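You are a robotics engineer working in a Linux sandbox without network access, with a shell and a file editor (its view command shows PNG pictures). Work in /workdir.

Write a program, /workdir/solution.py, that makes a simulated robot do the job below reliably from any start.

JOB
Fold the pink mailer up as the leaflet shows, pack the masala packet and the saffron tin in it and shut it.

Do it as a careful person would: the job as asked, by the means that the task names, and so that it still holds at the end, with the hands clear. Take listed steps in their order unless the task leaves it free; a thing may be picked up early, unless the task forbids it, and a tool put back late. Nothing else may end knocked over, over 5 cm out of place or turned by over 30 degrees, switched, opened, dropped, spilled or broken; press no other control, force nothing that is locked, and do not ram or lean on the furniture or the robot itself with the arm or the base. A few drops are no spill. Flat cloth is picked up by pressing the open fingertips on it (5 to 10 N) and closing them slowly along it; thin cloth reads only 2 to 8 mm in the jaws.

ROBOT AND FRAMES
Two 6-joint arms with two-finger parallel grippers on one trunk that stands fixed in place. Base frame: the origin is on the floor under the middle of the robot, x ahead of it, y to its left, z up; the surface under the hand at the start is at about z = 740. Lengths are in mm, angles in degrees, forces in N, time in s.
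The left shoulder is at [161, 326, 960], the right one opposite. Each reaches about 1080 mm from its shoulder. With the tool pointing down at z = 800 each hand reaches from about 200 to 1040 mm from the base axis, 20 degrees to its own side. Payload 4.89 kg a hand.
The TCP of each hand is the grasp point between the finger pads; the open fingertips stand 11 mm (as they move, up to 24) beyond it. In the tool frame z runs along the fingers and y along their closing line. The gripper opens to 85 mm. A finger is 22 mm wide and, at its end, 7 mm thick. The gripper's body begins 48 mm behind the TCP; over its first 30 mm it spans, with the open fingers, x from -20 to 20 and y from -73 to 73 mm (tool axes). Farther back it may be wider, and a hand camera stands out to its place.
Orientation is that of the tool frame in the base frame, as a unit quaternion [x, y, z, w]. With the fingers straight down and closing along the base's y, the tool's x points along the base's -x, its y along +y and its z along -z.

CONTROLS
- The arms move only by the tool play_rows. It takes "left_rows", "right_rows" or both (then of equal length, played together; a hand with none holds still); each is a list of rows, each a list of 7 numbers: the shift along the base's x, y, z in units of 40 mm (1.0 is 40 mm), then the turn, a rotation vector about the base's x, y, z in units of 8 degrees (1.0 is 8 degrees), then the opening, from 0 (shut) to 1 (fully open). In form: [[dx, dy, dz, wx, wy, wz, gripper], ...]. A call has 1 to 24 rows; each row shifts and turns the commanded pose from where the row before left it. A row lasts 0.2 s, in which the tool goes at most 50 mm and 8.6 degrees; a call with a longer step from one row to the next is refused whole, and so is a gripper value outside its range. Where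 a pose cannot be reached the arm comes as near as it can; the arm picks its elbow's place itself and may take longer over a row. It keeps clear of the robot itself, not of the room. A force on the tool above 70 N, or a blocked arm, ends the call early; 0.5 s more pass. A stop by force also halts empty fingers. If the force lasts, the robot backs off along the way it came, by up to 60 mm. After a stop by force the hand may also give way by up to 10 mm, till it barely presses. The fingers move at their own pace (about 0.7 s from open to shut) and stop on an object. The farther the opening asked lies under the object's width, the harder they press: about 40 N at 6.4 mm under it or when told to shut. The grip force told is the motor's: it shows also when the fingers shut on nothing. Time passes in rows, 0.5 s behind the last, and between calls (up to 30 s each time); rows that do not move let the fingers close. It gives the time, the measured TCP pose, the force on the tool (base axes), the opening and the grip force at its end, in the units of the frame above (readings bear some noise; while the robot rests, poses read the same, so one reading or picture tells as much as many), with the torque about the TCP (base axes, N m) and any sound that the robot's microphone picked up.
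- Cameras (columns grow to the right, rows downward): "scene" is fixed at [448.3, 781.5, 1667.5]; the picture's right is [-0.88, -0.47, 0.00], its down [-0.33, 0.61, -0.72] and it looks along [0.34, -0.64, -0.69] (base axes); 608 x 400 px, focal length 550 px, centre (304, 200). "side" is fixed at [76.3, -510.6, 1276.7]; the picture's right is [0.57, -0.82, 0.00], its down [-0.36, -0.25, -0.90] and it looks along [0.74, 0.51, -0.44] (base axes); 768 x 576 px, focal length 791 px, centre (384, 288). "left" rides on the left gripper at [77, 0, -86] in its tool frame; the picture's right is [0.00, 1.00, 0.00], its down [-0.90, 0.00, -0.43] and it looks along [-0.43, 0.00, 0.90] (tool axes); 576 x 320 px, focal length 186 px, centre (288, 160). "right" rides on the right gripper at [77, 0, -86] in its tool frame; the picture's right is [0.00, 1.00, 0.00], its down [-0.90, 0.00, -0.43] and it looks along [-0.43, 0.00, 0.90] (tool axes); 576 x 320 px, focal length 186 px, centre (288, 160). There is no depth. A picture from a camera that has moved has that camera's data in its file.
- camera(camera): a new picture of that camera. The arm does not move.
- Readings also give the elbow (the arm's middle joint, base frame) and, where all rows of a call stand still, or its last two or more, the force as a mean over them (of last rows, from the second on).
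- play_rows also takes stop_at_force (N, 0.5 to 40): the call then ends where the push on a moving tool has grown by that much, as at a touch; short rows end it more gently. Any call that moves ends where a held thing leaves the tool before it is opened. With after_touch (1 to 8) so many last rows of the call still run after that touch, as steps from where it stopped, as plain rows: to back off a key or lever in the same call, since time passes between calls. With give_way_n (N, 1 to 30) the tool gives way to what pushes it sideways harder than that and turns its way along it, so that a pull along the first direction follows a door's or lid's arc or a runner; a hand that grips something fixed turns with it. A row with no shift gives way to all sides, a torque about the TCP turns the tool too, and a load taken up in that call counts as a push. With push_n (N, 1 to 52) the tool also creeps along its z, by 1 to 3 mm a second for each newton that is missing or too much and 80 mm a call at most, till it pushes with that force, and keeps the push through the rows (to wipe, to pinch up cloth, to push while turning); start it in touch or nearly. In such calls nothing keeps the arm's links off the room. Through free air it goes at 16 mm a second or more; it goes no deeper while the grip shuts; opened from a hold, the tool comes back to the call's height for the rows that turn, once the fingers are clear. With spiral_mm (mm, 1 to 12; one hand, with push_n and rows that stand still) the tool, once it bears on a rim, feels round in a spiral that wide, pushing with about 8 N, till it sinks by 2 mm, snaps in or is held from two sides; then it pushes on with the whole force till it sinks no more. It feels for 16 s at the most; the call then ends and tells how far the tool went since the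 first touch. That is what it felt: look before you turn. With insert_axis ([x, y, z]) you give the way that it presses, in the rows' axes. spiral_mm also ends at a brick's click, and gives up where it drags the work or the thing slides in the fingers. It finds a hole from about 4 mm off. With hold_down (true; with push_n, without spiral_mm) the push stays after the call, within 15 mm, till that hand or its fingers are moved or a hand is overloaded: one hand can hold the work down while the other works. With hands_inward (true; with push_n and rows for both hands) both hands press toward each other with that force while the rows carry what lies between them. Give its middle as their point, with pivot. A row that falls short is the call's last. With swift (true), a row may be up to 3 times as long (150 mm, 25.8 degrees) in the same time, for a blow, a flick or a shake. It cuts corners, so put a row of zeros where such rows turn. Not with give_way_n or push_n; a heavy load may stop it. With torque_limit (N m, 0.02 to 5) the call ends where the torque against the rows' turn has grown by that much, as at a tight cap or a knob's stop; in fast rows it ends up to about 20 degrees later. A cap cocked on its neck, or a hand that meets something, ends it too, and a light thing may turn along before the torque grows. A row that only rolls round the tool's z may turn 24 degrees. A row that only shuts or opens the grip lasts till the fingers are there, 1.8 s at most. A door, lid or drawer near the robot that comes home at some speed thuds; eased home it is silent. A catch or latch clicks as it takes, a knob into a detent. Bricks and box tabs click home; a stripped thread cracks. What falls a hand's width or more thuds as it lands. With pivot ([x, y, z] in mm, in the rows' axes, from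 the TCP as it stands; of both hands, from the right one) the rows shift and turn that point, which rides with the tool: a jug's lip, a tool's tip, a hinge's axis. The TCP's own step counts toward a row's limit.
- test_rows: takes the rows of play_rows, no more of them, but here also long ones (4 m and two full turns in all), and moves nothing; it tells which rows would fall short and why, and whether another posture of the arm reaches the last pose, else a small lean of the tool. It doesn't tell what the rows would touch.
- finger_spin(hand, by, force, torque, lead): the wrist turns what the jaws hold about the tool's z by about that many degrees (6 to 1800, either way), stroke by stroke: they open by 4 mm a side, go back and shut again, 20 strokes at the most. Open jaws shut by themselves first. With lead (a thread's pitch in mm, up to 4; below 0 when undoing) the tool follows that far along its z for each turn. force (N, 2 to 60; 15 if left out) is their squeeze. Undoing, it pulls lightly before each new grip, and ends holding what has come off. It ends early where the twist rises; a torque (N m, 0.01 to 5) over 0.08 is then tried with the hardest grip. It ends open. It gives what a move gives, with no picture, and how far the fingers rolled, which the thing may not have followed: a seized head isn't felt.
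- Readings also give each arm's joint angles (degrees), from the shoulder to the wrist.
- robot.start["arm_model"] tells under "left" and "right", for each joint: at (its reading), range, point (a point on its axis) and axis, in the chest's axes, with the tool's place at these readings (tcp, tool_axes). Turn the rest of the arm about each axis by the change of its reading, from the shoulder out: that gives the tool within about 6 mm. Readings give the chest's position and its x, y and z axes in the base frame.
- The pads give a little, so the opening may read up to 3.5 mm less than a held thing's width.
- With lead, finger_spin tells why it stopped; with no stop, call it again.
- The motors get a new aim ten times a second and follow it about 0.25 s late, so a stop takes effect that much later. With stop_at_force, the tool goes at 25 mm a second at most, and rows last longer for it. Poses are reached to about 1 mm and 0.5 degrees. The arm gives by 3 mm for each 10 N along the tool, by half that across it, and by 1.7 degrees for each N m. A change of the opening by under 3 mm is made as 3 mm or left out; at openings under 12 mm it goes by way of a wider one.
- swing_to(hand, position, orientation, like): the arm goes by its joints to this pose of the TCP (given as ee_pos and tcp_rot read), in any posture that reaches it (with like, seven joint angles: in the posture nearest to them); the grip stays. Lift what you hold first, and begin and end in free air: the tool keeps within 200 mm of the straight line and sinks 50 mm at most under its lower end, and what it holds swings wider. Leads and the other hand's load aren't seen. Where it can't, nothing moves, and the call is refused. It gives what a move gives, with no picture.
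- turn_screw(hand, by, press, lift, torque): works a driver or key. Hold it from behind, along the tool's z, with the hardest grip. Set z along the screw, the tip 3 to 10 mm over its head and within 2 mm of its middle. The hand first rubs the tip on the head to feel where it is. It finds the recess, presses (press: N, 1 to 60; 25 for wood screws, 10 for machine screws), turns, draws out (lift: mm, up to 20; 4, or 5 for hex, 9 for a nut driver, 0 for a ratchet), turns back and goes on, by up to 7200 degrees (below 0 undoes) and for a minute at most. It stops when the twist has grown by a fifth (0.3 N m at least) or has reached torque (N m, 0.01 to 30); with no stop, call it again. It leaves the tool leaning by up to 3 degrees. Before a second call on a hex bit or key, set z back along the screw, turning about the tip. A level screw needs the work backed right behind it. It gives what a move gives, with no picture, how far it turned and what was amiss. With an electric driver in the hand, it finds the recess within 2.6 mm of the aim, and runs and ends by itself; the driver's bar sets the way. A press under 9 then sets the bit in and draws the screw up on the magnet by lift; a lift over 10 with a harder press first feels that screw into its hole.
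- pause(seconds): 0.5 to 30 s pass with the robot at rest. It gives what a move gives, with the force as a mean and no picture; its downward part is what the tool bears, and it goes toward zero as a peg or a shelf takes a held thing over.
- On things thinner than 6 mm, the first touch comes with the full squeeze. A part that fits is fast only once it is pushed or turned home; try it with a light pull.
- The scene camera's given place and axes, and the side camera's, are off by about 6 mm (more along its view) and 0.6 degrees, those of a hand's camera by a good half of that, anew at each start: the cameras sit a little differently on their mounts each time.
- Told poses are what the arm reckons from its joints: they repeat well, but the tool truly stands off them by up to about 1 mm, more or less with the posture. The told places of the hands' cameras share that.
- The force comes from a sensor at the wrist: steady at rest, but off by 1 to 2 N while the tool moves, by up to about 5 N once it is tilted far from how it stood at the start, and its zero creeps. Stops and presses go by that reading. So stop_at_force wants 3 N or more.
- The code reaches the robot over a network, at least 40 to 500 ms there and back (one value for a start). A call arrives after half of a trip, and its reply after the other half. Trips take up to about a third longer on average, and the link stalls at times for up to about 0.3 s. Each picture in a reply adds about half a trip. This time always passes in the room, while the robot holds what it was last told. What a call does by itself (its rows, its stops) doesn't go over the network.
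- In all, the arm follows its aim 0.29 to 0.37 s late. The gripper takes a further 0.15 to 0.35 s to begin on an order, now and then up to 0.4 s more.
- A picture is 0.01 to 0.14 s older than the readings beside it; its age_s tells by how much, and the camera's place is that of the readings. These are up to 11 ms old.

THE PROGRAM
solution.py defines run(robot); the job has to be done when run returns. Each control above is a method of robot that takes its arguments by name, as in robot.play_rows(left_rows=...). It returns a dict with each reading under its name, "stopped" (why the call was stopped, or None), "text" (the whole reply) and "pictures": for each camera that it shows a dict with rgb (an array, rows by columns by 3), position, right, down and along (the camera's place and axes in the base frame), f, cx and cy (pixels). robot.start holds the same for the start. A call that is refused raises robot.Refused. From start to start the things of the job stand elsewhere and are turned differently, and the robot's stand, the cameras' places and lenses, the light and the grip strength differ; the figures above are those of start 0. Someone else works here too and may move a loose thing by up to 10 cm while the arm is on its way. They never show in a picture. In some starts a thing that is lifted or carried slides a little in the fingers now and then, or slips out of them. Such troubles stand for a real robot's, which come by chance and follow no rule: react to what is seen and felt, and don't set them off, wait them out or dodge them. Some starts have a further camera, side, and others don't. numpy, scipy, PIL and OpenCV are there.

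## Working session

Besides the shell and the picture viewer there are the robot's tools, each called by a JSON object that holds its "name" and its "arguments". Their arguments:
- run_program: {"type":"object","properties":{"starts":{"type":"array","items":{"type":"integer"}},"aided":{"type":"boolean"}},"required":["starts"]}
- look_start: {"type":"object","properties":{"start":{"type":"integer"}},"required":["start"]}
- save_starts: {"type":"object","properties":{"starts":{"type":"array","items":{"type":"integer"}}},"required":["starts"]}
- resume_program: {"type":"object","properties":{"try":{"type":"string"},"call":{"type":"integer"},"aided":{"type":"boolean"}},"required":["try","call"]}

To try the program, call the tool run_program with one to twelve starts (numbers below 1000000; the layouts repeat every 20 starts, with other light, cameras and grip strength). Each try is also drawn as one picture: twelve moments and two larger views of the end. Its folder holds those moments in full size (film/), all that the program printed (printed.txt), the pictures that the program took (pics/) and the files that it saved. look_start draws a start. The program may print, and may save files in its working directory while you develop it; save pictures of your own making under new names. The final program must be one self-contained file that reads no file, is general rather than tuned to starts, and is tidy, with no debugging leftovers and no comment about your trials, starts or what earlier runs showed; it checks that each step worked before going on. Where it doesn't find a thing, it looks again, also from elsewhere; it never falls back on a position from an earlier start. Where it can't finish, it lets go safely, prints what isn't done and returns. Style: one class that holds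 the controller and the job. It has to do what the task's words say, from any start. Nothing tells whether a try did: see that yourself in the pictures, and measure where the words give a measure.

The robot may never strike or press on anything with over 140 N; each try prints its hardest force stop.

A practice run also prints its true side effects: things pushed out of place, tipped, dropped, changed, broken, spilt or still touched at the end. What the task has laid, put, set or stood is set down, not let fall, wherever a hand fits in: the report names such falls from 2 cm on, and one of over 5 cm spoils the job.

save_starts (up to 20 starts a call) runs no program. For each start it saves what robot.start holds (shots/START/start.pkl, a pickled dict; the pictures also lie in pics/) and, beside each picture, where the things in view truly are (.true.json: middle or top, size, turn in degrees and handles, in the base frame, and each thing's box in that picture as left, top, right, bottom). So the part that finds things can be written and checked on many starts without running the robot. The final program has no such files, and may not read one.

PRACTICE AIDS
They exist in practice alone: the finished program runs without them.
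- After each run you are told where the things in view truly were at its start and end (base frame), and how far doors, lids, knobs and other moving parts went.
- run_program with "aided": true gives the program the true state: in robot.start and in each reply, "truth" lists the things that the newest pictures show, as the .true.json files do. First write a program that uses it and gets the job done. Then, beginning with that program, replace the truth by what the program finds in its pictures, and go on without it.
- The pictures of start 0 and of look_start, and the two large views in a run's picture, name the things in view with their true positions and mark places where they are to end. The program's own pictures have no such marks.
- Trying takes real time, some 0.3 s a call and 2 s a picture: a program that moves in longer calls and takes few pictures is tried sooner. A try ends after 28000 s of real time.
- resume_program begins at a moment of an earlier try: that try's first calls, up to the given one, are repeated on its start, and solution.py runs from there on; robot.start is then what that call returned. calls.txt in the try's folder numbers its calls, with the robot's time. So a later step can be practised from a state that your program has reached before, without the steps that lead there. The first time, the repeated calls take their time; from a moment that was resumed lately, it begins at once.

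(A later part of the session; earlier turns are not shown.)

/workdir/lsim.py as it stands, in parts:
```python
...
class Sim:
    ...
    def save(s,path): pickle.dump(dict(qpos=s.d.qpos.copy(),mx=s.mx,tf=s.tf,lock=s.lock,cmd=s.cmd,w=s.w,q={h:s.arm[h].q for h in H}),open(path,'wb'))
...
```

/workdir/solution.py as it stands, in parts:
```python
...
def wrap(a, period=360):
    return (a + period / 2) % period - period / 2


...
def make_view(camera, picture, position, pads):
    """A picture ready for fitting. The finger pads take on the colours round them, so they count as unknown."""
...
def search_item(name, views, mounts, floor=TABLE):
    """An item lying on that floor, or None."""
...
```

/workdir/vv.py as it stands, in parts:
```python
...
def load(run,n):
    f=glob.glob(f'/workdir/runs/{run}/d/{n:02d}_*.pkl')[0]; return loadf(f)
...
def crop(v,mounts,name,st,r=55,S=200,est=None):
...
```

View /workdir/runs/048_start85/film.png

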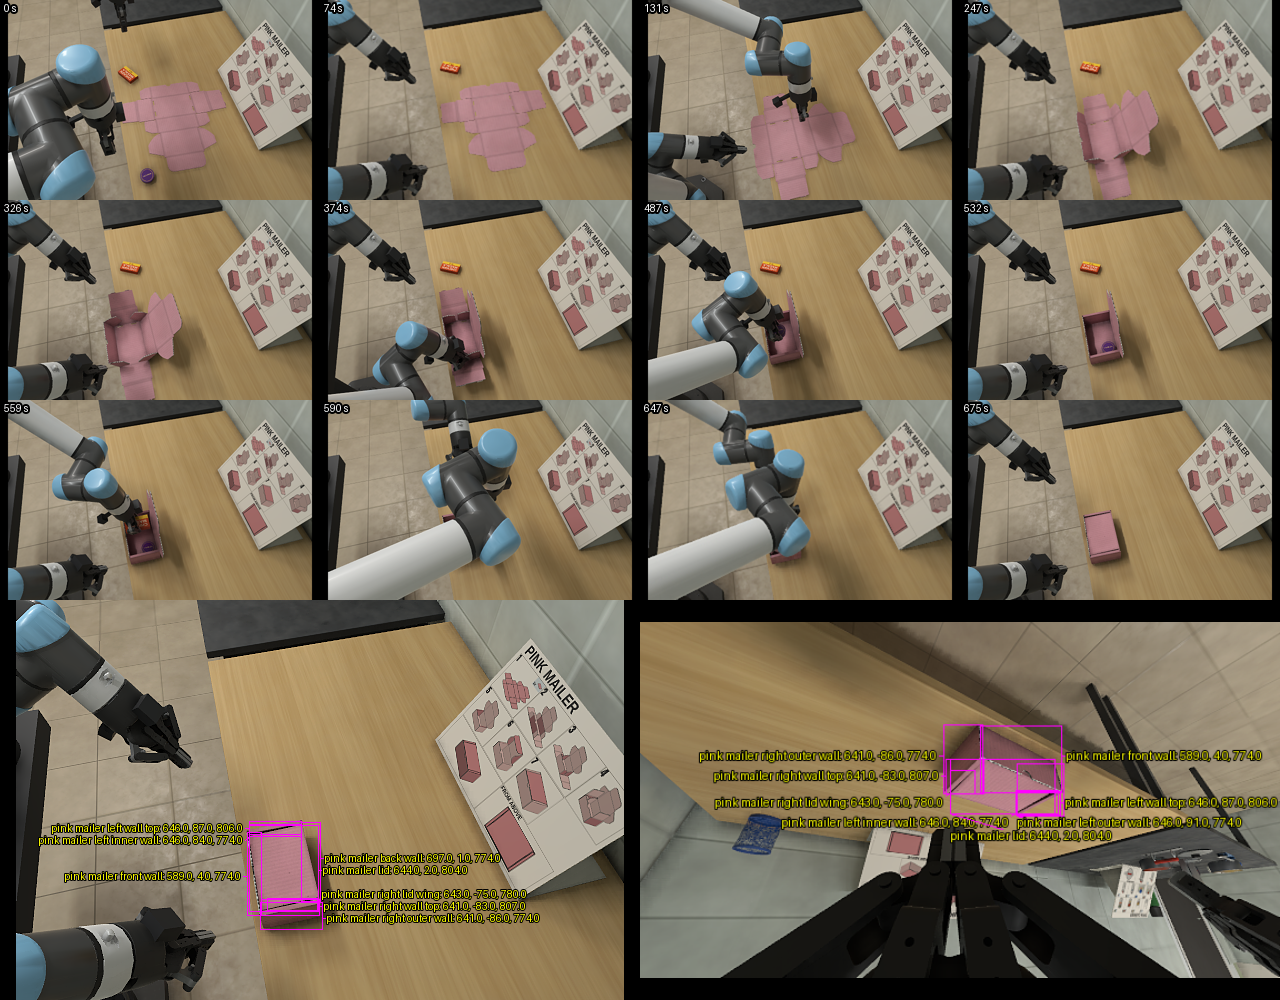

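{"name": "run_program", "arguments": {"starts": [93,94,95,96,97,98,99,100]}}

```text
start 93: the program ran to its end; ended at 643 s after 442 calls; force stops 0; side effects: none; picture: runs/049_start93/film.png
truly, at the start (base frame, mm): pink mailer middle [744.0, -123.0, 741.0], turned -66.0 degrees; masala packet middle [672.0, 368.0, 749.0], turned 178.0 degrees; pink mailer inside top [748.0, -122.0, 743.0], turned -66.0 degrees; saffron tin middle [707.0, -341.0, 749.0], turned 14.0 degrees; pink mailer left inner wall middle [665.0, 52.0, 741.0], turned to 0.0 degrees (shut 90.0, open 0.0); pink mailer front wall middle [665.0, -159.0, 741.0], turned to 0.0 degrees (shut 90.0, open 0.0); pink mailer left wall top middle [679.0, 20.0, 741.0], turned to 0.0 degrees (shut 90.0, open 0.0); pink mailer right front ear middle [711.0, -257.0, 741.0], turned to -0.0 degrees (shut 90.0, open 0.0); pink mailer left outer wall middle [694.0, -13.0, 741.0], turned to -0.0 degrees (shut 90.0, open 0.0); pink mailer left front ear middle [622.0, -59.0, 741.0], turned to -0.0 degrees (shut 90.0, open 0.0); pink mailer left back ear middle [777.0, 11.0, 741.0], turned to 0.0 degrees (shut 90.0, open 0.0); pink mailer right outer wall middle [794.0, -234.0, 741.0], turned to -0.0 degrees (shut 90.0, open 0.0); pink mailer right wall top middle [808.0, -266.0, 741.0], turned to 0.0 degrees (shut 90.0, open 0.0); pink mailer left lid wing middle [859.0, 39.0, 741.0], turned to 0.0 degrees (shut 90.0, open 0.0); pink mailer right inner wall middle [823.0, -298.0, 741.0], turned to 0.0 degrees (shut 90.0, open 0.0)
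truly, at the end (base frame, mm): pink mailer right wall top middle [643.0, -85.0, 806.0], turned to 90.9 degrees (shut 90.0, open 0.0); pink mailer left wall top middle [645.0, 85.0, 806.0], turned to 91.5 degrees (shut 90.0, open 0.0); pink mailer right lid wing middle [645.0, -77.0, 780.0], turned to 89.1 degrees (shut 90.0, open 0.0); pink mailer right outer wall middle [643.0, -89.0, 774.0], turned to 89.6 degrees (shut 90.0, open 0.0); pink mailer left lid wing middle [646.0, 77.0, 780.0], turned to 89.1 degrees (shut 90.0, open 0.0); pink mailer left outer wall middle [645.0, 88.0, 774.0], turned to 89.6 degrees (shut 90.0, open 0.0); pink mailer right inner wall middle [643.0, -81.0, 774.0], turned to 88.5 degrees (shut 90.0, open 0.0); pink mailer left inner wall middle [645.0, 81.0, 774.0], turned to 87.8 degrees (shut 90.0, open 0.0); pink mailer front wall middle [590.0, 0.0, 774.0], turned to 89.3 degrees (shut 90.0, open 0.0); pink mailer lid middle [644.0, 0.0, 804.0], turned to 91.5 degrees (shut 90.0, open 0.0); pink mailer back wall middle [697.0, -1.0, 774.0], turned to 91.1 degrees (shut 90.0, open 0.0)
truly, parts that move: pink mailer left inner wall turns from 90 (shut) to 0 (open) degrees: 0 at the start, 0 to 106.7 on the way, 87.8 at the end; pink mailer front wall turns from 90 (shut) to 0 (open) degrees: 0 at the start, 0 to 134.4 on the way, 89.3 at the end; pink mailer left wall top turns from 90 (shut) to 0 (open) degrees: 0 at the start, -0.2 to 99.3 on the way, 91.5 at the end; pink mailer right front ear turns from 90 (shut) to 0 (open) degrees: -0 at the start, -0.4 to 157.7 on the way, 89.5 at the end; pink mailer left outer wall turns from 90 (shut) to 0 (open) degrees: -0 at the start, -0.1 to 95.8 on the way, 89.6 at the end; pink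 mailer left front ear turns from 90 (shut) to 0 (open) degrees: -0 at the start, -0.4 to 156.9 on the way, 89.5 at the end; pink mailer left back ear turns from 90 (shut) to 0 (open) degrees: 0 at the start, -0.4 to 155.1 on the way, 89.5 at the end; pink mailer right outer wall turns from 90 (shut) to 0 (open) degrees: -0 at the start, -0 to 95.4 on the way, 89.6 at the end
The mailer is folded, packed and shut.

start 94: the program ran to its end; ended at 658 s after 490 calls; force stops 0; side effects: none; picture: runs/049_start94/film.png
truly, at the start (base frame, mm): pink mailer middle [817.0, -49.0, 741.0], turned 131.0 degrees; masala packet middle [792.0, 262.0, 749.0], turned -102.0 degrees; pink mailer inside top [814.0, -52.0, 743.0], turned 131.0 degrees; saffron tin middle [868.0, -378.0, 749.0], turned 48.0 degrees; pink mailer left lid wing middle [753.0, -238.0, 741.0], turned to 0.0 degrees (shut 90.0, open 0.0); pink mailer right inner wall middle [692.0, 96.0, 741.0], turned to 0.0 degrees (shut 90.0, open 0.0); pink mailer tuck flap middle [626.0, -214.0, 741.0], turned to -0.0 degrees (shut 90.0, open 0.0); pink mailer right wall top middle [715.0, 69.0, 741.0], turned to 0.0 degrees (shut 90.0, open 0.0); pink mailer lid middle [687.0, -161.0, 741.0], turned to -0.0 degrees (shut 90.0, open 0.0); pink mailer left back ear middle [824.0, -187.0, 741.0], turned to 0.0 degrees (shut 90.0, open 0.0); pink mailer right outer wall middle [738.0, 42.0, 741.0], turned to -0.0 degrees (shut 90.0, open 0.0); pink mailer right front ear middle [811.0, 89.0, 741.0], turned to -0.0 degrees (shut 90.0, open 0.0); pink mailer back wall middle [751.0, -106.0, 741.0], turned to -0.0 degrees (shut 90.0, open 0.0); pink mailer right back ear middle [682.0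, -23.0, 741.0], turned to 0.0 degrees (shut 90.0, open 0.0); pink mailer right lid wing middle [621.0, -85.0, 741.0], turned to 0.0 degrees (shut 90.0, open 0.0); pink mailer left wall top middle [920.0, -168.0, 741.0], turned to 0.0 degrees (shut 90.0, open 0.0)
truly, at the end (base frame, mm): pink mailer right wall top middle [697.0, -86.0, 807.0], turned to 90.2 degrees (shut 90.0, open 0.0); pink mailer left wall top middle [700.0, 84.0, 807.0], turned to 89.2 degrees (shut 90.0, open 0.0); pink mailer right outer wall middle [697.0, -90.0, 774.0], turned to 89.6 degrees (shut 90.0, open 0.0); pink mailer left lid wing middle [701.0, 76.0, 780.0], turned to 89.1 degrees (shut 90.0, open 0.0); pink mailer left outer wall middle [700.0, 87.0, 774.0], turned to 89.6 degrees (shut 90.0, open 0.0); pink mailer right inner wall middle [697.0, -83.0, 775.0], turned to 89.2 degrees (shut 90.0, open 0.0); pink mailer left inner wall middle [700.0, 80.0, 775.0], turned to 90.2 degrees (shut 90.0, open 0.0); pink mailer front wall middle [644.0, 0.0, 774.0], turned to 89.3 degrees (shut 90.0, open 0.0); pink mailer tuck flap middle [647.0, 0.0, 773.0], turned to 88.1 degrees (shut 90.0, open 0.0); pink mailer lid middle [699.0, -1.0, 804.0], turned to 91.5 degrees (shut 90.0, open 0.0); pink mailer back wall middle [752.0, -2.0, 774.0], turned to 91.0 degrees (shut 90.0, open 0.0)
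truly, parts that move: pink mailer left lid wing turns from 90 (shut) to 0 (open) degrees: 0 at the start, -0.8 to 96.5 on the way, 89.1 at the end; pink mailer right inner wall turns from 90 (shut) to 0 (open) degrees: 0 at the start, 0 to 109.6 on the way, 89.2 at the end; pink mailer tuck flap turns from 90 (shut) to 0 (open) degrees: -0 at the start, -0 to 114.1 on the way, 88.1 at the end; pink mailer right wall top turns from 90 (shut) to 0 (open) degrees: 0 at the start, -0.3 to 99.1 on the way, 90.2 at the end; pink mailer lid turns from 90 (shut) to 0 (open) degrees: -0 at the start, -2.2 to 91.5 on the way, 91.5 at the end; pink mailer left back ear turns from 90 (shut) to 0 (open) degrees: 0 at the start, -0.6 to 156.3 on the way, 89.5 at the end; pink mailer right outer wall turns from 90 (shut) to 0 (open) degrees: -0 at the start, -0 to 96 on the way, 89.6 at the end; pink mailer right front ear turns from 90 (shut) to 0 (open) degrees: -0 at the start, -0.1 to 155.7 on the way, 89.5 at the end
The mailer is folded, packed and shut.

start 95: the program ran to its end; ended at 571 s after 462 calls; force stops 0; side effects: none; picture: runs/049_start95/film.png
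truly, at the start (base frame, mm): pink mailer middle [765.0, 0.0, 741.0], turned -62.0 degrees; masala packet middle [925.0, 355.0, 749.0], turned 72.0 degrees; pink mailer inside top [768.0, 2.0, 743.0], turned -62.0 degrees; saffron tin middle [729.0, -289.0, 749.0], turned 132.0 degrees; pink mailer left inner wall middle [675.0, 170.0, 741.0], turned to 0.0 degrees (shut 90.0, open 0.0); pink mailer left wall top middle [692.0, 139.0, 741.0], turned to 0.0 degrees (shut 90.0, open 0.0); pink mailer left outer wall middle [709.0, 107.0, 741.0], turned to -0.0 degrees (shut 90.0, open 0.0); pink mailer left back ear middle [790.0, 136.0, 741.0], turned to 0.0 degrees (shut 90.0, open 0.0); pink mailer left front ear middle [639.0, 57.0, 741.0], turned to -0.0 degrees (shut 90.0, open 0.0); pink mailer left lid wing middle [870.0, 169.0, 741.0], turned to 0.0 degrees (shut 90.0, open 0.0); pink mailer back wall middle [842.0, 41.0, 741.0], turned to -0.0 degrees (shut 90.0, open 0.0); pink mailer right front ear middle [740.0, -136.0, 741.0], turned to -0.0 degrees (shut 90.0, open 0.0); pink mailer front wall middle [689.0, -40.0, 741.0], turned to 0.0 degrees (shut 90.0, open 0.0); pink mailer lid middle [917.0, 80.0, 741.0], turned to -0.0 degrees (shut 90.0, open 0.0)
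truly, at the end (base frame, mm): pink mailer right wall top middle [697.0, -86.0, 807.0], turned to 90.0 degrees (shut 90.0, open 0.0); pink mailer left wall top middle [701.0, 84.0, 807.0], turned to 90.0 degrees (shut 90.0, open 0.0); pink mailer right outer wall middle [696.0, -90.0, 774.0], turned to 89.6 degrees (shut 90.0, open 0.0); pink mailer right inner wall middle [697.0, -83.0, 775.0], turned to 89.4 degrees (shut 90.0, open 0.0); pink mailer left lid wing middle [703.0, 76.0, 780.0], turned to 89.1 degrees (shut 90.0, open 0.0); pink mailer left outer wall middle [701.0, 87.0, 774.0], turned to 89.6 degrees (shut 90.0, open 0.0); pink mailer left inner wall middle [701.0, 80.0, 775.0], turned to 89.4 degrees (shut 90.0, open 0.0); pink mailer front wall middle [645.0, 0.0, 774.0], turned to 89.3 degrees (shut 90.0, open 0.0); pink mailer lid middle [699.0, -1.0, 804.0], turned to 91.5 degrees (shut 90.0, open 0.0)
truly, parts that move: pink mailer left inner wall turns from 90 (shut) to 0 (open) degrees: 0 at the start, 0 to 110.7 on the way, 89.4 at the end; pink mailer left wall top turns from 90 (shut) to 0 (open) degrees: 0 at the start, -0.3 to 99.3 on the way, 90 at the end; pink mailer left outer wall turns from 90 (shut) to 0 (open) degrees: -0 at the start, -0 to 95.9 on the way, 89.6 at the end; pink mailer left back ear turns from 90 (shut) to 0 (open) degrees: 0 at the start, -0.4 to 154.5 on the way, 89.5 at the end; pink mailer left front ear turns from 90 (shut) to 0 (open) degrees: -0 at the start, -0.6 to 158.7 on the way, 89.5 at the end; pink mailer left lid wing turns from 90 (shut) to 0 (open) degrees: 0 at the start, -0.7 to 95.8 on the way, 89.1 at the end; pink mailer back wall turns from 90 (shut) to 0 (open) degrees: -0 at the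 start, -0 to 134.5 on the way, 91.1 at the end; pink mailer right front ear turns from 90 (shut) to 0 (open) degrees: -0 at the start, -0.6 to 158.2 on the way, 89.5 at the end
The mailer is folded, packed and shut.

start 96: the program ran to its end; ended at 762 s after 443 calls; force stops 0; side effects: none; picture: runs/049_start96/film.png
truly, at the start (base frame, mm): pink mailer middle [735.0, 29.0, 741.0], turned -69.0 degrees; masala packet middle [851.0, 347.0, 749.0], turned -101.0 degrees; pink mailer inside top [739.0, 30.0, 743.0], turned -69.0 degrees; saffron tin middle [782.0, -314.0, 749.0], turned 38.0 degrees; pink mailer left inner wall middle [667.0, 209.0, 741.0], turned to 0.0 degrees (shut 90.0, open 0.0); pink mailer left wall top middle [679.0, 176.0, 741.0], turned to 0.0 degrees (shut 90.0, open 0.0); pink mailer left outer wall middle [692.0, 142.0, 741.0], turned to -0.0 degrees (shut 90.0, open 0.0); pink mailer left back ear middle [776.0, 161.0, 741.0], turned to 0.0 degrees (shut 90.0, open 0.0); pink mailer left front ear middle [617.0, 101.0, 741.0], turned to -0.0 degrees (shut 90.0, open 0.0); pink mailer left lid wing middle [859.0, 184.0, 741.0], turned to 0.0 degrees (shut 90.0, open 0.0); pink mailer back wall middle [816.0, 60.0, 741.0], turned to -0.0 degrees (shut 90.0, open 0.0); pink mailer right front ear middle [694.0, -103.0, 741.0], turned to -0.0 degrees (shut 90.0, open 0.0); pink mailer right inner wall middle [803.0, -151.0, 741.0], turned to 0.0 degrees (shut 90.0, open 0.0); pink mailer lid middle [895.0, 90.0, 741.0], turned to -0.0 degrees (shut 90.0, open 0.0); pink mailer right wall top middle [790.0, -118.0, 741.0], turned to 0.0 degrees (shut 90.0, open 0.0); pink mailer front wall middle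 [654.0, -1.0, 741.0], turned to 0.0 degrees (shut 90.0, open 0.0)
truly, at the end (base frame, mm): pink mailer right wall top middle [697.0, -89.0, 807.0], turned to 90.3 degrees (shut 90.0, open 0.0); pink mailer left wall top middle [698.0, 82.0, 806.0], turned to 91.0 degrees (shut 90.0, open 0.0); pink mailer right outer wall middle [697.0, -92.0, 774.0], turned to 89.6 degrees (shut 90.0, open 0.0); pink mailer left outer wall middle [699.0, 85.0, 774.0], turned to 89.6 degrees (shut 90.0, open 0.0); pink mailer left lid wing middle [700.0, 74.0, 780.0], turned to 89.1 degrees (shut 90.0, open 0.0); pink mailer right inner wall middle [697.0, -85.0, 775.0], turned to 89.1 degrees (shut 90.0, open 0.0); pink mailer left inner wall middle [698.0, 78.0, 774.0], turned to 88.4 degrees (shut 90.0, open 0.0); pink mailer front wall middle [643.0, -3.0, 774.0], turned to 89.3 degrees (shut 90.0, open 0.0); pink mailer lid middle [698.0, -4.0, 804.0], turned to 91.5 degrees (shut 90.0, open 0.0)
truly, parts that move: pink mailer left inner wall turns from 90 (shut) to 0 (open) degrees: 0 at the start, 0 to 108.7 on the way, 88.4 at the end; pink mailer left wall top turns from 90 (shut) to 0 (open) degrees: 0 at the start, -0.3 to 99.2 on the way, 91 at the end; pink mailer left outer wall turns from 90 (shut) to 0 (open) degrees: -0 at the start, -0 to 95.7 on the way, 89.6 at the end; pink mailer left back ear turns from 90 (shut) to 0 (open) degrees: 0 at the start, -0.5 to 155.1 on the way, 89.5 at the end; pink mailer left front ear turns from 90 (shut) to 0 (open) degrees: -0 at the start, -0.2 to 158.5 on the way, 89.5 at the end; pink mailer left lid wing turns from 90 (shut) to 0 (open) degrees: 0 at the start, -0.5 to 95.3 on the way, 89.1 at the end; pink mailer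 back wall turns from 90 (shut) to 0 (open) degrees: -0 at the start, -0 to 134.5 on the way, 91.2 at the end; pink mailer right front ear turns from 90 (shut) to 0 (open) degrees: -0 at the start, -0.2 to 159 on the way, 89.5 at the end
The mailer is folded, packed and shut.

start 97: the program ran to its end; ended at 624 s after 454 calls; force stops 0; side effects: none; picture: runs/049_start97/film.png
truly, at the start (base frame, mm): pink mailer middle [746.0, -22.0, 741.0], turned -115.0 degrees; masala packet middle [736.0, 315.0, 749.0], turned -145.0 degrees; pink mailer inside top [750.0, -24.0, 743.0], turned -115.0 degrees; saffron tin middle [823.0, -350.0, 749.0], turned -1.0 degrees; pink mailer right inner wall middle [665.0, -197.0, 741.0], turned to 0.0 degrees (shut 90.0, open 0.0); pink mailer right wall top middle [680.0, -165.0, 741.0], turned to 0.0 degrees (shut 90.0, open 0.0); pink mailer right front ear middle [623.0, -85.0, 741.0], turned to -0.0 degrees (shut 90.0, open 0.0); pink mailer right outer wall middle [695.0, -132.0, 741.0], turned to -0.0 degrees (shut 90.0, open 0.0); pink mailer right back ear middle [778.0, -157.0, 741.0], turned to 0.0 degrees (shut 90.0, open 0.0); pink mailer front wall middle [668.0, 14.0, 741.0], turned to 0.0 degrees (shut 90.0, open 0.0); pink mailer left front ear middle [715.0, 112.0, 741.0], turned to -0.0 degrees (shut 90.0, open 0.0); pink mailer right lid wing middle [859.0, -186.0, 741.0], turned to 0.0 degrees (shut 90.0, open 0.0); pink mailer back wall middle [825.0, -59.0, 741.0], turned to -0.0 degrees (shut 90.0, open 0.0); pink mailer left inner wall middle [828.0, 152.0, 741.0], turned to 0.0 degrees (shut 90.0, open 0.0); pink mailer left wall top middle [813.0, 120.0, 741.0],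 turned to 0.0 degrees (shut 90.0, open 0.0); pink mailer left outer wall middle [798.0, 87.0, 741.0], turned to -0.0 degrees (shut 90.0, open 0.0)
truly, at the end (base frame, mm): pink mailer right wall top middle [697.0, -86.0, 806.0], turned to 90.5 degrees (shut 90.0, open 0.0); pink mailer left wall top middle [698.0, 85.0, 807.0], turned to 89.7 degrees (shut 90.0, open 0.0); pink mailer right outer wall middle [697.0, -89.0, 774.0], turned to 89.6 degrees (shut 90.0, open 0.0); pink mailer left lid wing middle [699.0, 77.0, 780.0], turned to 89.1 degrees (shut 90.0, open 0.0); pink mailer left outer wall middle [698.0, 88.0, 774.0], turned to 89.6 degrees (shut 90.0, open 0.0); pink mailer right inner wall middle [697.0, -82.0, 774.0], turned to 88.9 degrees (shut 90.0, open 0.0); pink mailer left inner wall middle [698.0, 81.0, 775.0], turned to 89.6 degrees (shut 90.0, open 0.0); pink mailer front wall middle [643.0, 0.0, 774.0], turned to 89.3 degrees (shut 90.0, open 0.0); pink mailer lid middle [698.0, 0.0, 804.0], turned to 91.5 degrees (shut 90.0, open 0.0)
truly, parts that move: pink mailer right inner wall turns from 90 (shut) to 0 (open) degrees: 0 at the start, 0 to 107.6 on the way, 88.9 at the end; pink mailer right wall top turns from 90 (shut) to 0 (open) degrees: 0 at the start, -0.4 to 99 on the way, 90.5 at the end; pink mailer right front ear turns from 90 (shut) to 0 (open) degrees: -0 at the start, -0.1 to 157.9 on the way, 89.5 at the end; pink mailer right outer wall turns from 90 (shut) to 0 (open) degrees: -0 at the start, -0 to 95.4 on the way, 89.6 at the end; pink mailer right back ear turns from 90 (shut) to 0 (open) degrees: 0 at the start, -0.6 to 154.3 on the way, 89.5 at the end; pink mailer front wall turns from 90 (shut) to 0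 (open) degrees: 0 at the start, 0 to 134.2 on the way, 89.3 at the end; pink mailer left front ear turns from 90 (shut) to 0 (open) degrees: -0 at the start, -0.1 to 158.8 on the way, 89.5 at the end; pink mailer right lid wing turns from 90 (shut) to 0 (open) degrees: 0 at the start, 0 to 96.1 on the way, 88.7 at the end
The mailer is folded, packed and shut.

start 98: the program ran to its end; ended at 612 s after 470 calls; force stops 0; side effects: none; picture: runs/049_start98/film.png
truly, at the start (base frame, mm): pink mailer middle [805.0, 92.0, 741.0], turned 151.0 degrees; masala packet middle [837.0, 305.0, 749.0], turned -86.0 degrees; pink mailer inside top [803.0, 89.0, 743.0], turned 151.0 degrees; saffron tin middle [829.0, -378.0, 749.0], turned -178.0 degrees; pink mailer tuck flap middle [683.0, -129.0, 741.0], turned to -0.0 degrees (shut 90.0, open 0.0); pink mailer lid middle [722.0, -58.0, 741.0], turned to -0.0 degrees (shut 90.0, open 0.0); pink mailer right lid wing middle [634.0, -9.0, 741.0], turned to 0.0 degrees (shut 90.0, open 0.0); pink mailer left lid wing middle [811.0, -107.0, 741.0], turned to 0.0 degrees (shut 90.0, open 0.0); pink mailer back wall middle [763.0, 16.0, 741.0], turned to -0.0 degrees (shut 90.0, open 0.0); pink mailer right back ear middle [669.0, 70.0, 741.0], turned to 0.0 degrees (shut 90.0, open 0.0); pink mailer left back ear middle [859.0, -35.0, 741.0], turned to 0.0 degrees (shut 90.0, open 0.0)
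truly, at the end (base frame, mm): pink mailer right wall top middle [642.0, -86.0, 806.0], turned to 90.6 degrees (shut 90.0, open 0.0); pink mailer left wall top middle [647.0, 84.0, 806.0], turned to 90.8 degrees (shut 90.0, open 0.0); pink mailer right lid wing middle [643.0, -79.0, 780.0], turned to 89.1 degrees (shut 90.0, open 0.0); pink mailer right outer wall middle [642.0, -90.0, 774.0], turned to 89.6 degrees (shut 90.0, open 0.0); pink mailer right inner wall middle [642.0, -83.0, 774.0], turned to 88.7 degrees (shut 90.0, open 0.0); pink mailer left lid wing middle [648.0, 76.0, 780.0], turned to 89.1 degrees (shut 90.0, open 0.0); pink mailer left outer wall middle [647.0, 87.0, 774.0], turned to 89.6 degrees (shut 90.0, open 0.0); pink mailer left inner wall middle [647.0, 80.0, 774.0], turned to 88.5 degrees (shut 90.0, open 0.0); pink mailer front wall middle [590.0, 0.0, 774.0], turned to 89.3 degrees (shut 90.0, open 0.0); pink mailer lid middle [645.0, -1.0, 804.0], turned to 91.5 degrees (shut 90.0, open 0.0)
truly, parts that move: pink mailer tuck flap turns from 90 (shut) to 0 (open) degrees: -0 at the start, -0 to 115.7 on the way, 88.1 at the end; pink mailer lid turns from 90 (shut) to 0 (open) degrees: -0 at the start, -6.2 to 91.5 on the way, 91.5 at the end; pink mailer right lid wing turns from 90 (shut) to 0 (open) degrees: 0 at the start, 0 to 97.1 on the way, 89.1 at the end; pink mailer left lid wing turns from 90 (shut) to 0 (open) degrees: 0 at the start, -1 to 94.7 on the way, 89.1 at the end; pink mailer back wall turns from 90 (shut) to 0 (open) degrees: -0 at the start, -0.1 to 134.5 on the way, 91.2 at the end; pink mailer right back ear turns from 90 (shut) to 0 (open) degrees: 0 at the start, -0.5 to 156.6 on the way, 89.5 at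 the end; pink mailer left back ear turns from 90 (shut) to 0 (open) degrees: 0 at the start, -0.5 to 156.2 on the way, 89.5 at the end; pink mailer right front ear turns from 90 (shut) to 0 (open) degrees: -0 at the start, -1.9 to 155.7 on the way, 89.5 at the end
The mailer is folded, packed and shut.

start 99: the program ran to its end; ended at 558 s after 429 calls; force stops 0; side effects: none; picture: runs/049_start99/film.png
truly, at the start (base frame, mm): pink mailer middle [738.0, 51.0, 741.0], turned -103.0 degrees; masala packet middle [955.0, 361.0, 749.0], turned -166.0 degrees; pink mailer inside top [741.0, 51.0, 743.0], turned -103.0 degrees; saffron tin middle [786.0, -242.0, 749.0], turned 154.0 degrees; pink mailer right front ear middle [630.0, -35.0, 741.0], turned to -0.0 degrees (shut 90.0, open 0.0); pink mailer right inner wall middle [694.0, -136.0, 741.0], turned to 0.0 degrees (shut 90.0, open 0.0); pink mailer right wall top middle [702.0, -101.0, 741.0], turned to 0.0 degrees (shut 90.0, open 0.0); pink mailer right outer wall middle [710.0, -66.0, 741.0], turned to -0.0 degrees (shut 90.0, open 0.0); pink mailer front wall middle [654.0, 71.0, 741.0], turned to 0.0 degrees (shut 90.0, open 0.0); pink mailer right back ear middle [796.0, -74.0, 741.0], turned to 0.0 degrees (shut 90.0, open 0.0)
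truly, at the end (base frame, mm): pink mailer right wall top middle [700.0, -86.0, 806.0], turned to 92.2 degrees (shut 90.0, open 0.0); pink mailer left wall top middle [701.0, 84.0, 807.0], turned to 89.6 degrees (shut 90.0, open 0.0); pink mailer right lid wing middle [701.0, -78.0, 780.0], turned to 89.1 degrees (shut 90.0, open 0.0); pink mailer right outer wall middle [700.0, -89.0, 774.0], turned to 89.6 degrees (shut 90.0, open 0.0); pink mailer left lid wing middle [703.0, 76.0, 780.0], turned to 89.1 degrees (shut 90.0, open 0.0); pink mailer left outer wall middle [702.0, 88.0, 774.0], turned to 89.6 degrees (shut 90.0, open 0.0); pink mailer right inner wall middle [700.0, -82.0, 774.0], turned to 87.2 degrees (shut 90.0, open 0.0); pink mailer left inner wall middle [701.0, 80.0, 775.0], turned to 89.8 degrees (shut 90.0, open 0.0); pink mailer front wall middle [646.0, 0.0, 774.0], turned to 89.3 degrees (shut 90.0, open 0.0); pink mailer lid middle [701.0, -1.0, 804.0], turned to 91.5 degrees (shut 90.0, open 0.0)
truly, parts that move: pink mailer right front ear turns from 90 (shut) to 0 (open) degrees: -0 at the start, -0.7 to 156.4 on the way, 89.5 at the end; pink mailer right inner wall turns from 90 (shut) to 0 (open) degrees: 0 at the start, 0 to 107.6 on the way, 87.2 at the end; pink mailer right wall top turns from 90 (shut) to 0 (open) degrees: 0 at the start, -0.2 to 99.3 on the way, 92.2 at the end; pink mailer right outer wall turns from 90 (shut) to 0 (open) degrees: -0 at the start, -0 to 95.2 on the way, 89.6 at the end; pink mailer front wall turns from 90 (shut) to 0 (open) degrees: 0 at the start, 0 to 134.6 on the way, 89.3 at the end; pink mailer right back ear turns from 90 (shut) to 0 (open) degrees: 0 at the start, -0.3 to 155.2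 on the way, 89.5 at the end; pink mailer left wall top turns from 90 (shut) to 0 (open) degrees: 0 at the start, -0.2 to 99.3 on the way, 89.6 at the end; pink mailer left inner wall turns from 90 (shut) to 0 (open) degrees: 0 at the start, 0 to 106.1 on the way, 89.8 at the end
The mailer is folded, packed and shut.

start 100: the program ran to its end; ended at 667 s after 474 calls; force stops 0; side effects: none; picture: runs/049_start100/film.png
truly, at the start (base frame, mm): pink mailer middle [784.0, -75.0, 741.0], turned 28.0 degrees; masala packet middle [1009.0, 354.0, 749.0], turned 14.0 degrees; pink mailer inside top [782.0, -71.0, 743.0], turned 28.0 degrees; saffron tin middle [863.0, -256.0, 749.0], turned -104.0 degrees; pink mailer left inner wall middle [615.0, -166.0, 741.0], turned to -0.0 degrees (shut 90.0, open 0.0); pink mailer left wall top middle [646.0, -150.0, 741.0], turned to -0.0 degrees (shut 90.0, open 0.0); pink mailer left front ear middle [729.0, -202.0, 741.0], turned to -0.0 degrees (shut 90.0, open 0.0); pink mailer left outer wall middle [678.0, -132.0, 741.0], turned to -0.0 degrees (shut 90.0, open 0.0); pink mailer tuck flap middle [664.0, 147.0, 741.0], turned to -0.0 degrees (shut 90.0, open 0.0); pink mailer left back ear middle [648.0, -52.0, 741.0], turned to 0.0 degrees (shut 90.0, open 0.0); pink mailer front wall middle [825.0, -151.0, 741.0], turned to 0.0 degrees (shut 90.0, open 0.0); pink mailer lid middle [702.0, 76.0, 741.0], turned to -0.0 degrees (shut 90.0, open 0.0); pink mailer left lid wing middle [614.0, 28.0, 741.0], turned to 0.0 degrees (shut 90.0, open 0.0); pink mailer right lid wing middle [791.0, 124.0, 741.0], turned to 0.0 degrees (shut 90.0, open 0.0); pink mailer back wall middle [743.0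, 1.0, 741.0], turned to -0.0 degrees (shut 90.0, open 0.0); pink mailer right front ear middle [920.0, -98.0, 741.0], turned to -0.0 degrees (shut 90.0, open 0.0)
truly, at the end (base frame, mm): pink mailer right wall top middle [696.0, -85.0, 807.0], turned to 89.8 degrees (shut 90.0, open 0.0); pink mailer left wall top middle [700.0, 85.0, 807.0], turned to 90.2 degrees (shut 90.0, open 0.0); pink mailer right outer wall middle [696.0, -89.0, 774.0], turned to 89.6 degrees (shut 90.0, open 0.0); pink mailer right lid wing middle [698.0, -78.0, 780.0], turned to 89.1 degrees (shut 90.0, open 0.0); pink mailer left lid wing middle [701.0, 77.0, 780.0], turned to 89.1 degrees (shut 90.0, open 0.0); pink mailer left outer wall middle [700.0, 88.0, 774.0], turned to 89.6 degrees (shut 90.0, open 0.0); pink mailer right inner wall middle [696.0, -81.0, 775.0], turned to 89.6 degrees (shut 90.0, open 0.0); pink mailer left inner wall middle [699.0, 81.0, 775.0], turned to 89.2 degrees (shut 90.0, open 0.0); pink mailer front wall middle [644.0, 1.0, 774.0], turned to 89.3 degrees (shut 90.0, open 0.0); pink mailer lid middle [698.0, 0.0, 804.0], turned to 91.5 degrees (shut 90.0, open 0.0); pink mailer back wall middle [751.0, -1.0, 774.0], turned to 91.0 degrees (shut 90.0, open 0.0)
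truly, parts that move: pink mailer left inner wall turns from 90 (shut) to 0 (open) degrees: -0 at the start, -0 to 109.8 on the way, 89.2 at the end; pink mailer left wall top turns from 90 (shut) to 0 (open) degrees: -0 at the start, -0.3 to 99.1 on the way, 90.2 at the end; pink mailer left front ear turns from 90 (shut) to 0 (open) degrees: -0 at the start, -0.6 to 159.5 on the way, 89.5 at the end; pink mailer left outer wall turns from 90 (shut) to 0 (open) degrees: -0 at the start, -0 to 95.8 on the way, 89.6 at the end; pink mailer tuck flap turns from 90 (shut) to 0 (open) degrees: -0 at the start, -0 to 115.2 on the way, 88.1 at the end; pink mailer left back ear turns from 90 (shut) to 0 (open) degrees: 0 at the start, -0.4 to 153.6 on the way, 89.5 at the end; pink mailer front wall turns from 90 (shut) to 0 (open) degrees: 0 at the start, 0 to 134.6 on the way, 89.3 at the end; pink mailer lid turns from 90 (shut) to 0 (open) degrees: -0 at the start, -2 to 91.5 on the way, 91.5 at the end
The mailer is folded, packed and shut.
```

```bash
cd /workdir && cat > chk.py <<'EOF'
import sys, glob, json, numpy as np
from PIL import Image, ImageDraw
out=sys.argv[1]; dirs=sys.argv[2:]
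def proj(j,p):
    d=np.array(p)-j['position']; z=d@j['along']
    return j['cx']+j['f']*(d@j['right'])/z, j['cy']+j['f']*(d@j['down'])/z
tiles=[]
for d in dirs:
    js=sorted(glob.glob(d+'/pics/*.json'))
    peek=None
    for f in js:
        if f.endswith('_left.json'):
            j=json.load(open(f))
            if abs(j['position'][1])<30 and 1020<j['position'][2]<1080 and j['along'][2]<-0.7: peek=f
    a=Image.open(peek[:-5]+'.png').convert('RGB').crop((188,60,388,210)).resize((240,180))
    b=Image.open(sorted(glob.glob(d+'/film/*.png'))[-1]).convert('RGB')
    im=np.asarray(b).astype(float)
    m=(im[...,0]>1.15*im[...,1])&(im[...,2]>0.98*im[...,1])&(im[...,0]>70)
    import cv2
    n,l,st,c=cv2.connectedComponentsWithStats(cv2.morphologyEx(m.astype(np.uint8),cv2.MORPH_CLOSE,np.ones((5,5))))
    k=1+st[1:,4].argmax(); x,y=c[k]
    b=b.crop((int(x-100),int(y-75),int(x+100),int(y+75))).resize((240,180))
    t=Image.new('RGB',(484,180)); t.paste(a,(0,0)); t.paste(b,(240,0))
    ImageDraw.Draw(t).text((3,3),d.split('start')[-1],fill=(0,0,255))
    tiles.append(t)
W=Image.new('RGB',(484*3,184*((len(tiles)+2)//3)))
for i,t in enumerate(tiles): W.paste(t,(484*(i%3),184*(i//3)))
W.save(out)
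EOF
cat runs/048_start81/pics/484_left.json; python3 chk.py check_final_a.png runs/048_start{81..92}
```

```text
{"position": [409.7, 222.1, 995.8], "right": [0.4968, 0.8679, -0.0025], "down": [0.4293, -0.2432, 0.8698], "along": [0.7543, -0.4332, -0.4934], "f": 185.6, "cx": 288.0, "cy": 160.0, "age_s": 0.034}
```

```bash
cd /workdir && python3 chk.py check_final_b.png runs/049_start{93..100} && sed -n 200,230p runs/049_start93/calls.txt && cat runs/04[89]_start*/calls.txt | awk '{$1="";$2="";$3=""; print}' | sort | uniq -c | sort -rn | head -20
```

```text
200 285.4 s camera
201 285.8 s camera
202 289.6 s play_rows
203 289.9 s camera
204 290.3 s camera
205 290.8 s camera
206 291.2 s camera
207 292.7 s play_rows
208 295.0 s play_rows
209 295.3 s camera
210 295.7 s camera
211 296.1 s camera
212 296.5 s camera
213 298.4 s play_rows
214 302.1 s play_rows
215 305.2 s play_rows
216 306.9 s play_rows
217 310.0 s play_rows
218 310.3 s camera
219 310.7 s camera
220 311.1 s camera
221 311.6 s camera
222 315.5 s play_rows
223 317.1 s play_rows
224 317.4 s camera
225 317.8 s camera
226 318.2 s camera
227 318.7 s camera
228 320.4 s play_rows
229 322.1 s play_rows
230 323.5 s play_rows
   4836    camera
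   4372    play_rows
```

View /workdir/check_final_a.png

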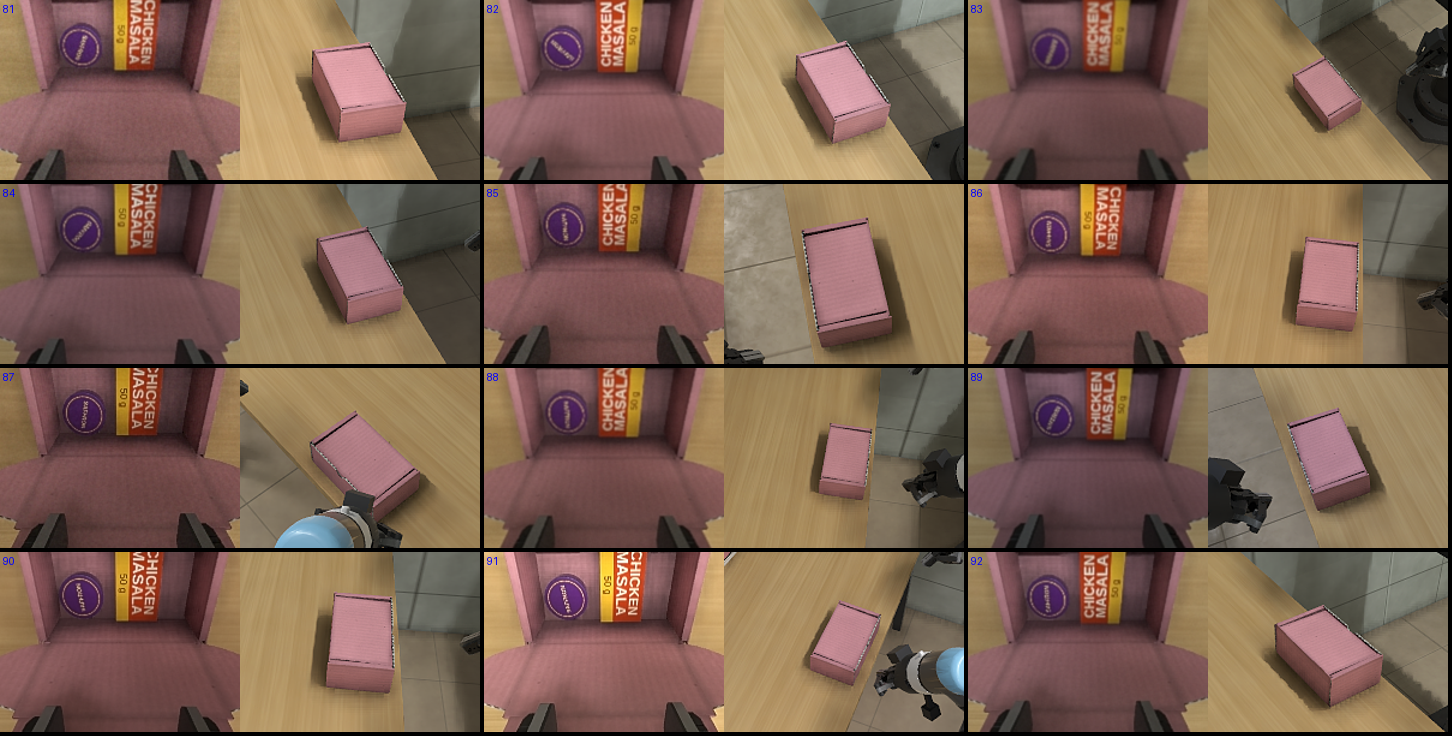

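View /workdir/check_final_b.png

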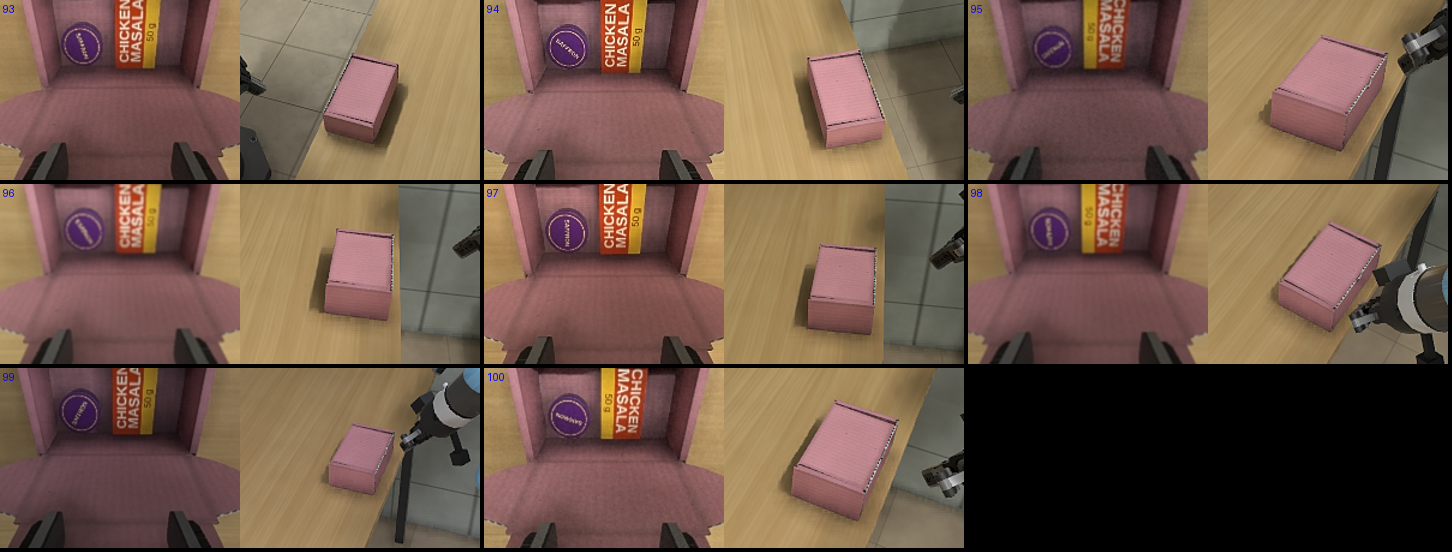

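```bash
cd /workdir && cat > seqchk.py <<'EOF'
import sys, glob, json, numpy as np
for d in sys.argv[1:]:
    ev=[]
    for f in sorted(glob.glob(d+'/pics/*.json')):
        cam=f.split('_')[-1][:-5]
        if cam not in ('left','right'): continue
        j=json.load(open(f)); p=j['position']; a=j['along']; n=f.split('/')[-1][:3]
        if abs(p[1])<30 and 1020<p[2]<1080 and a[2]<-0.7: ev.append(f'peek{cam[0].upper()}')
        elif abs(p[1])>110 and 870<p[2]<935 and a[2]<-0.45 and p[0]>540 and abs(j['right'][2])<0.6 and abs(p[1])>190: ev.append(f'pick{cam[0].upper()}{n}({p[0]:.0f},{p[1]:.0f})')
    print(d.split('start')[-1], ' '.join(ev))
EOF
python3 seqchk.py runs/048_start{81..92} runs/049_start{93..100}
```

```text
81 pickL028(738,242) pickR050(638,-285) pickL087(563,200) pickR213(601,-194) peekR pickR343(637,-351) peekR peekR peekL pickL403(735,273) peekL
82 pickL026(760,342) pickR046(737,-284) pickR074(643,-217) pickR203(605,-196) peekR pickR335(714,-430) pickR340(783,-439) peekR peekR peekL pickL401(708,372) peekL
83 pickL026(706,249) peekR pickR335(716,-320) peekR peekR peekL pickL395(664,347) peekL
84 pickR060(608,-200) pickR189(604,-193) peekR pickR321(808,-342) peekR peekR peekL pickL382(718,273) peekL
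85 pickL027(593,426) pickL032(609,487) pickL075(681,213) pickL104(667,220) pickR229(603,-196) peekR pickR359(565,-340) peekR peekR peekL pickL419(577,431) peekL
86 pickL027(638,342) pickL063(543,202) pickR191(600,-200) peekR pickR324(741,-346) peekR peekR peekL pickL385(631,393) peekL
87 pickL027(683,206) pickR103(609,-197) peekR pickR346(791,-314) peekR peekR peekL pickL406(733,496) peekL
88 pickR025(695,-272) pickL047(647,240) pickR060(555,-198) pickR189(603,-197) peekR pickR321(695,-338) peekR peekR peekL pickL381(655,350) pickL386(595,337) peekL
89 pickL026(840,288) pickL045(862,371) pickR066(582,-334) pickL101(568,204) pickR226(601,-196) peekR pickR357(580,-375) peekR peekR peekL pickL417(789,372) peekL
90 pickR051(629,-384) pickR073(621,-258) pickR088(599,-203) pickR215(605,-194) peekR pickR345(630,-429) peekR peekR peekL pickL405(726,272) peekL
91 pickL027(918,199) pickR049(817,-366) pickR070(748,-256) pickR085(795,-237) pickR099(795,-214) pickR113(792,-216) pickR127(685,-207) pickR252(656,-199) peekR pickR380(782,-397) peekR peekR peekL pickL441(790,271) peekL
92 pickR025(710,-313) pickL061(658,198) pickL075(552,195) pickR203(598,-197) peekR pickR335(712,-362) peekR peekR peekL pickL395(738,389) peekL
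93 pickR026(606,-353) pickR047(770,-311) pickL063(584,198) pickR192(601,-197) peekR pickR324(603,-418) peekR peekR peekL pickL384(575,372) peekL
94 pickR048(766,-381) pickL132(611,194) peekR pickR372(764,-416) peekR peekR peekL pickL433(709,273) peekL
95 pickR024(630,-309) pickR059(670,-200) pickR073(614,-200) pickR202(605,-199) peekR pickR342(626,-340) peekR peekR peekL pickL402(894,259) peekL
96 pickL028(831,246) pickL051(617,195) pickR065(630,-202) pickR195(608,-196) peekR pickR325(684,-326) peekR peekR peekL pickL385(766,326) peekL
97 pickR026(720,-362) pickR047(610,-197) pickL076(624,193) pickR089(589,-192) pickL090(604,191) peekR pickR336(719,-385) peekR peekR peekL pickL396(655,257) peekL
98 pickL026(831,404) pickL093(644,216) pickR218(599,-194) peekR pickR347(732,-382) peekR peekR peekL pickL408(748,401) peekL
99 pickR026(689,-267) pickL062(608,197) peekR pickR311(689,-339) peekR peekR peekL pickL371(855,337) peekL
100 pickL027(907,329) pickR048(766,-278) pickR084(789,-193) pickR112(606,-202) peekR pickR354(761,-349) peekR peekR peekL pickL414(782,328) peekL
```

```bash
cd /workdir && python3 - <<'EOF'
import glob, json, numpy as np
from PIL import Image, ImageDraw
import solution as S
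def view(f):
    j=json.load(open(f)); j['rgb']=np.asarray(Image.open(f[:-5]+'.png').convert('RGB'))
    return S.make_view(f.split('_')[-1][:-5], j, j['position'], [])
m={c:np.zeros(6) for c in ('left','right','scene','side')}
for run,s,lo,hi in (('048',89,10,85),('048',85,10,70),('048',82,318,345),('048',88,368,392)):
    print('start',s)
    fs=sorted(glob.glob(f'runs/{run}_start{s}/pics/*.json'))
    for i,f in enumerate(fs):
        n=int(f.split('/')[-1][:3])
        if lo<=n<=hi and f.endswith('_scene.json'):
            vs=[view(g) for g in fs[max(0,i-2):i+2] if abs(int(g.split('/')[-1][:3])-n)<3]
            out=[]
            for name in (S.PACKET,S.TIN):
                it=S.search_item(name,vs,m)
                out.append('-' if it is None else f"({it['x']:.0f},{it['y']:.0f},{S.wrap(it['yaw'],180):.0f})")
            print('  ',n,*out)
fs=[f for f in sorted(glob.glob('runs/048_start89/pics/*_left.png')) if 20<=int(f.split('/')[-1][:3])<=62]
W=Image.new('RGB',(432*3,240*((len(fs)+2)//3)))
for i,f in enumerate(fs):
    t=Image.open(f).convert('RGB').resize((432,240)); ImageDraw.Draw(t).text((3,3),f.split('/')[-1],fill=(0,0,255)); W.paste(t,(432*(i%3),240*(i//3)))
W.save('check_89.png')
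EOF
sed -n 14,50p runs/048_start89/calls.txt | tr '\n' ';'
```

```text
start 89
   17 (891,194,-59) (678,-319,1)
   24 (891,193,-59) (678,-319,0)
   39 (913,287,-60) (679,-320,3)
   43 (912,275,-59) (678,-320,1)
   61 (878,326,-29) (680,-319,2)
   65 (878,317,-29) (678,-318,-5)
   82 (878,326,-29) (678,-368,-2)
   85 (877,328,-29) (678,-367,-0)
start 85
   18 (655,338,-59) (642,-148,-5)
   25 (669,395,-61) (642,-148,-1)
   30 (657,409,-61) (632,-148,-4)
   48 (658,385,-28) (632,-147,-3)
   52 (664,377,-23) (631,-147,-4)
   70 (658,385,-27) (662,-329,4)
start 82
   320 (793,323,-29) (812,-428,1)
   323 (791,323,-29) (813,-427,1)
   330 (793,324,-29) (811,-428,5)
   334 (799,327,-32) (879,-440,2)
   339 (786,327,-28) (882,-440,-1)
start 88
   368 (707,435,57) (655,-48,-0)
   375 (708,435,57) (656,-47,2)
   379 (658,400,-41) (659,-38,-2)
   384 (655,416,52) (655,-48,-1)
   392 - -
14 16.3 s play_rows;15 16.4 s camera;16 16.5 s camera;17 16.6 s camera;18 16.8 s camera;19 20.7 s play_rows;20 22.2 s play_rows;21 22.3 s camera;22 22.4 s camera;23 22.5 s camera;24 22.7 s camera;25 23.8 s play_rows;26 25.5 s play_rows;27 27.3 s play_rows;28 28.6 s play_rows;29 30.5 s play_rows;30 33.5 s play_rows;31 35.4 s play_rows;32 35.5 s camera;33 35.6 s camera;34 35.7 s camera;35 35.9 s camera;36 38.8 s play_rows;37 40.3 s play_rows;38 40.4 s camera;39 40.5 s camera;40 40.6 s camera;41 40.8 s camera;42 41.9 s play_rows;43 43.6 s play_rows;44 46.3 s play_rows;45 48.4 s play_rows;46 49.9 s play_rows;47 52.1 s play_rows;48 53.2 s play_rows;49 55.9 s play_rows;50 57.7 s play_rows;
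```

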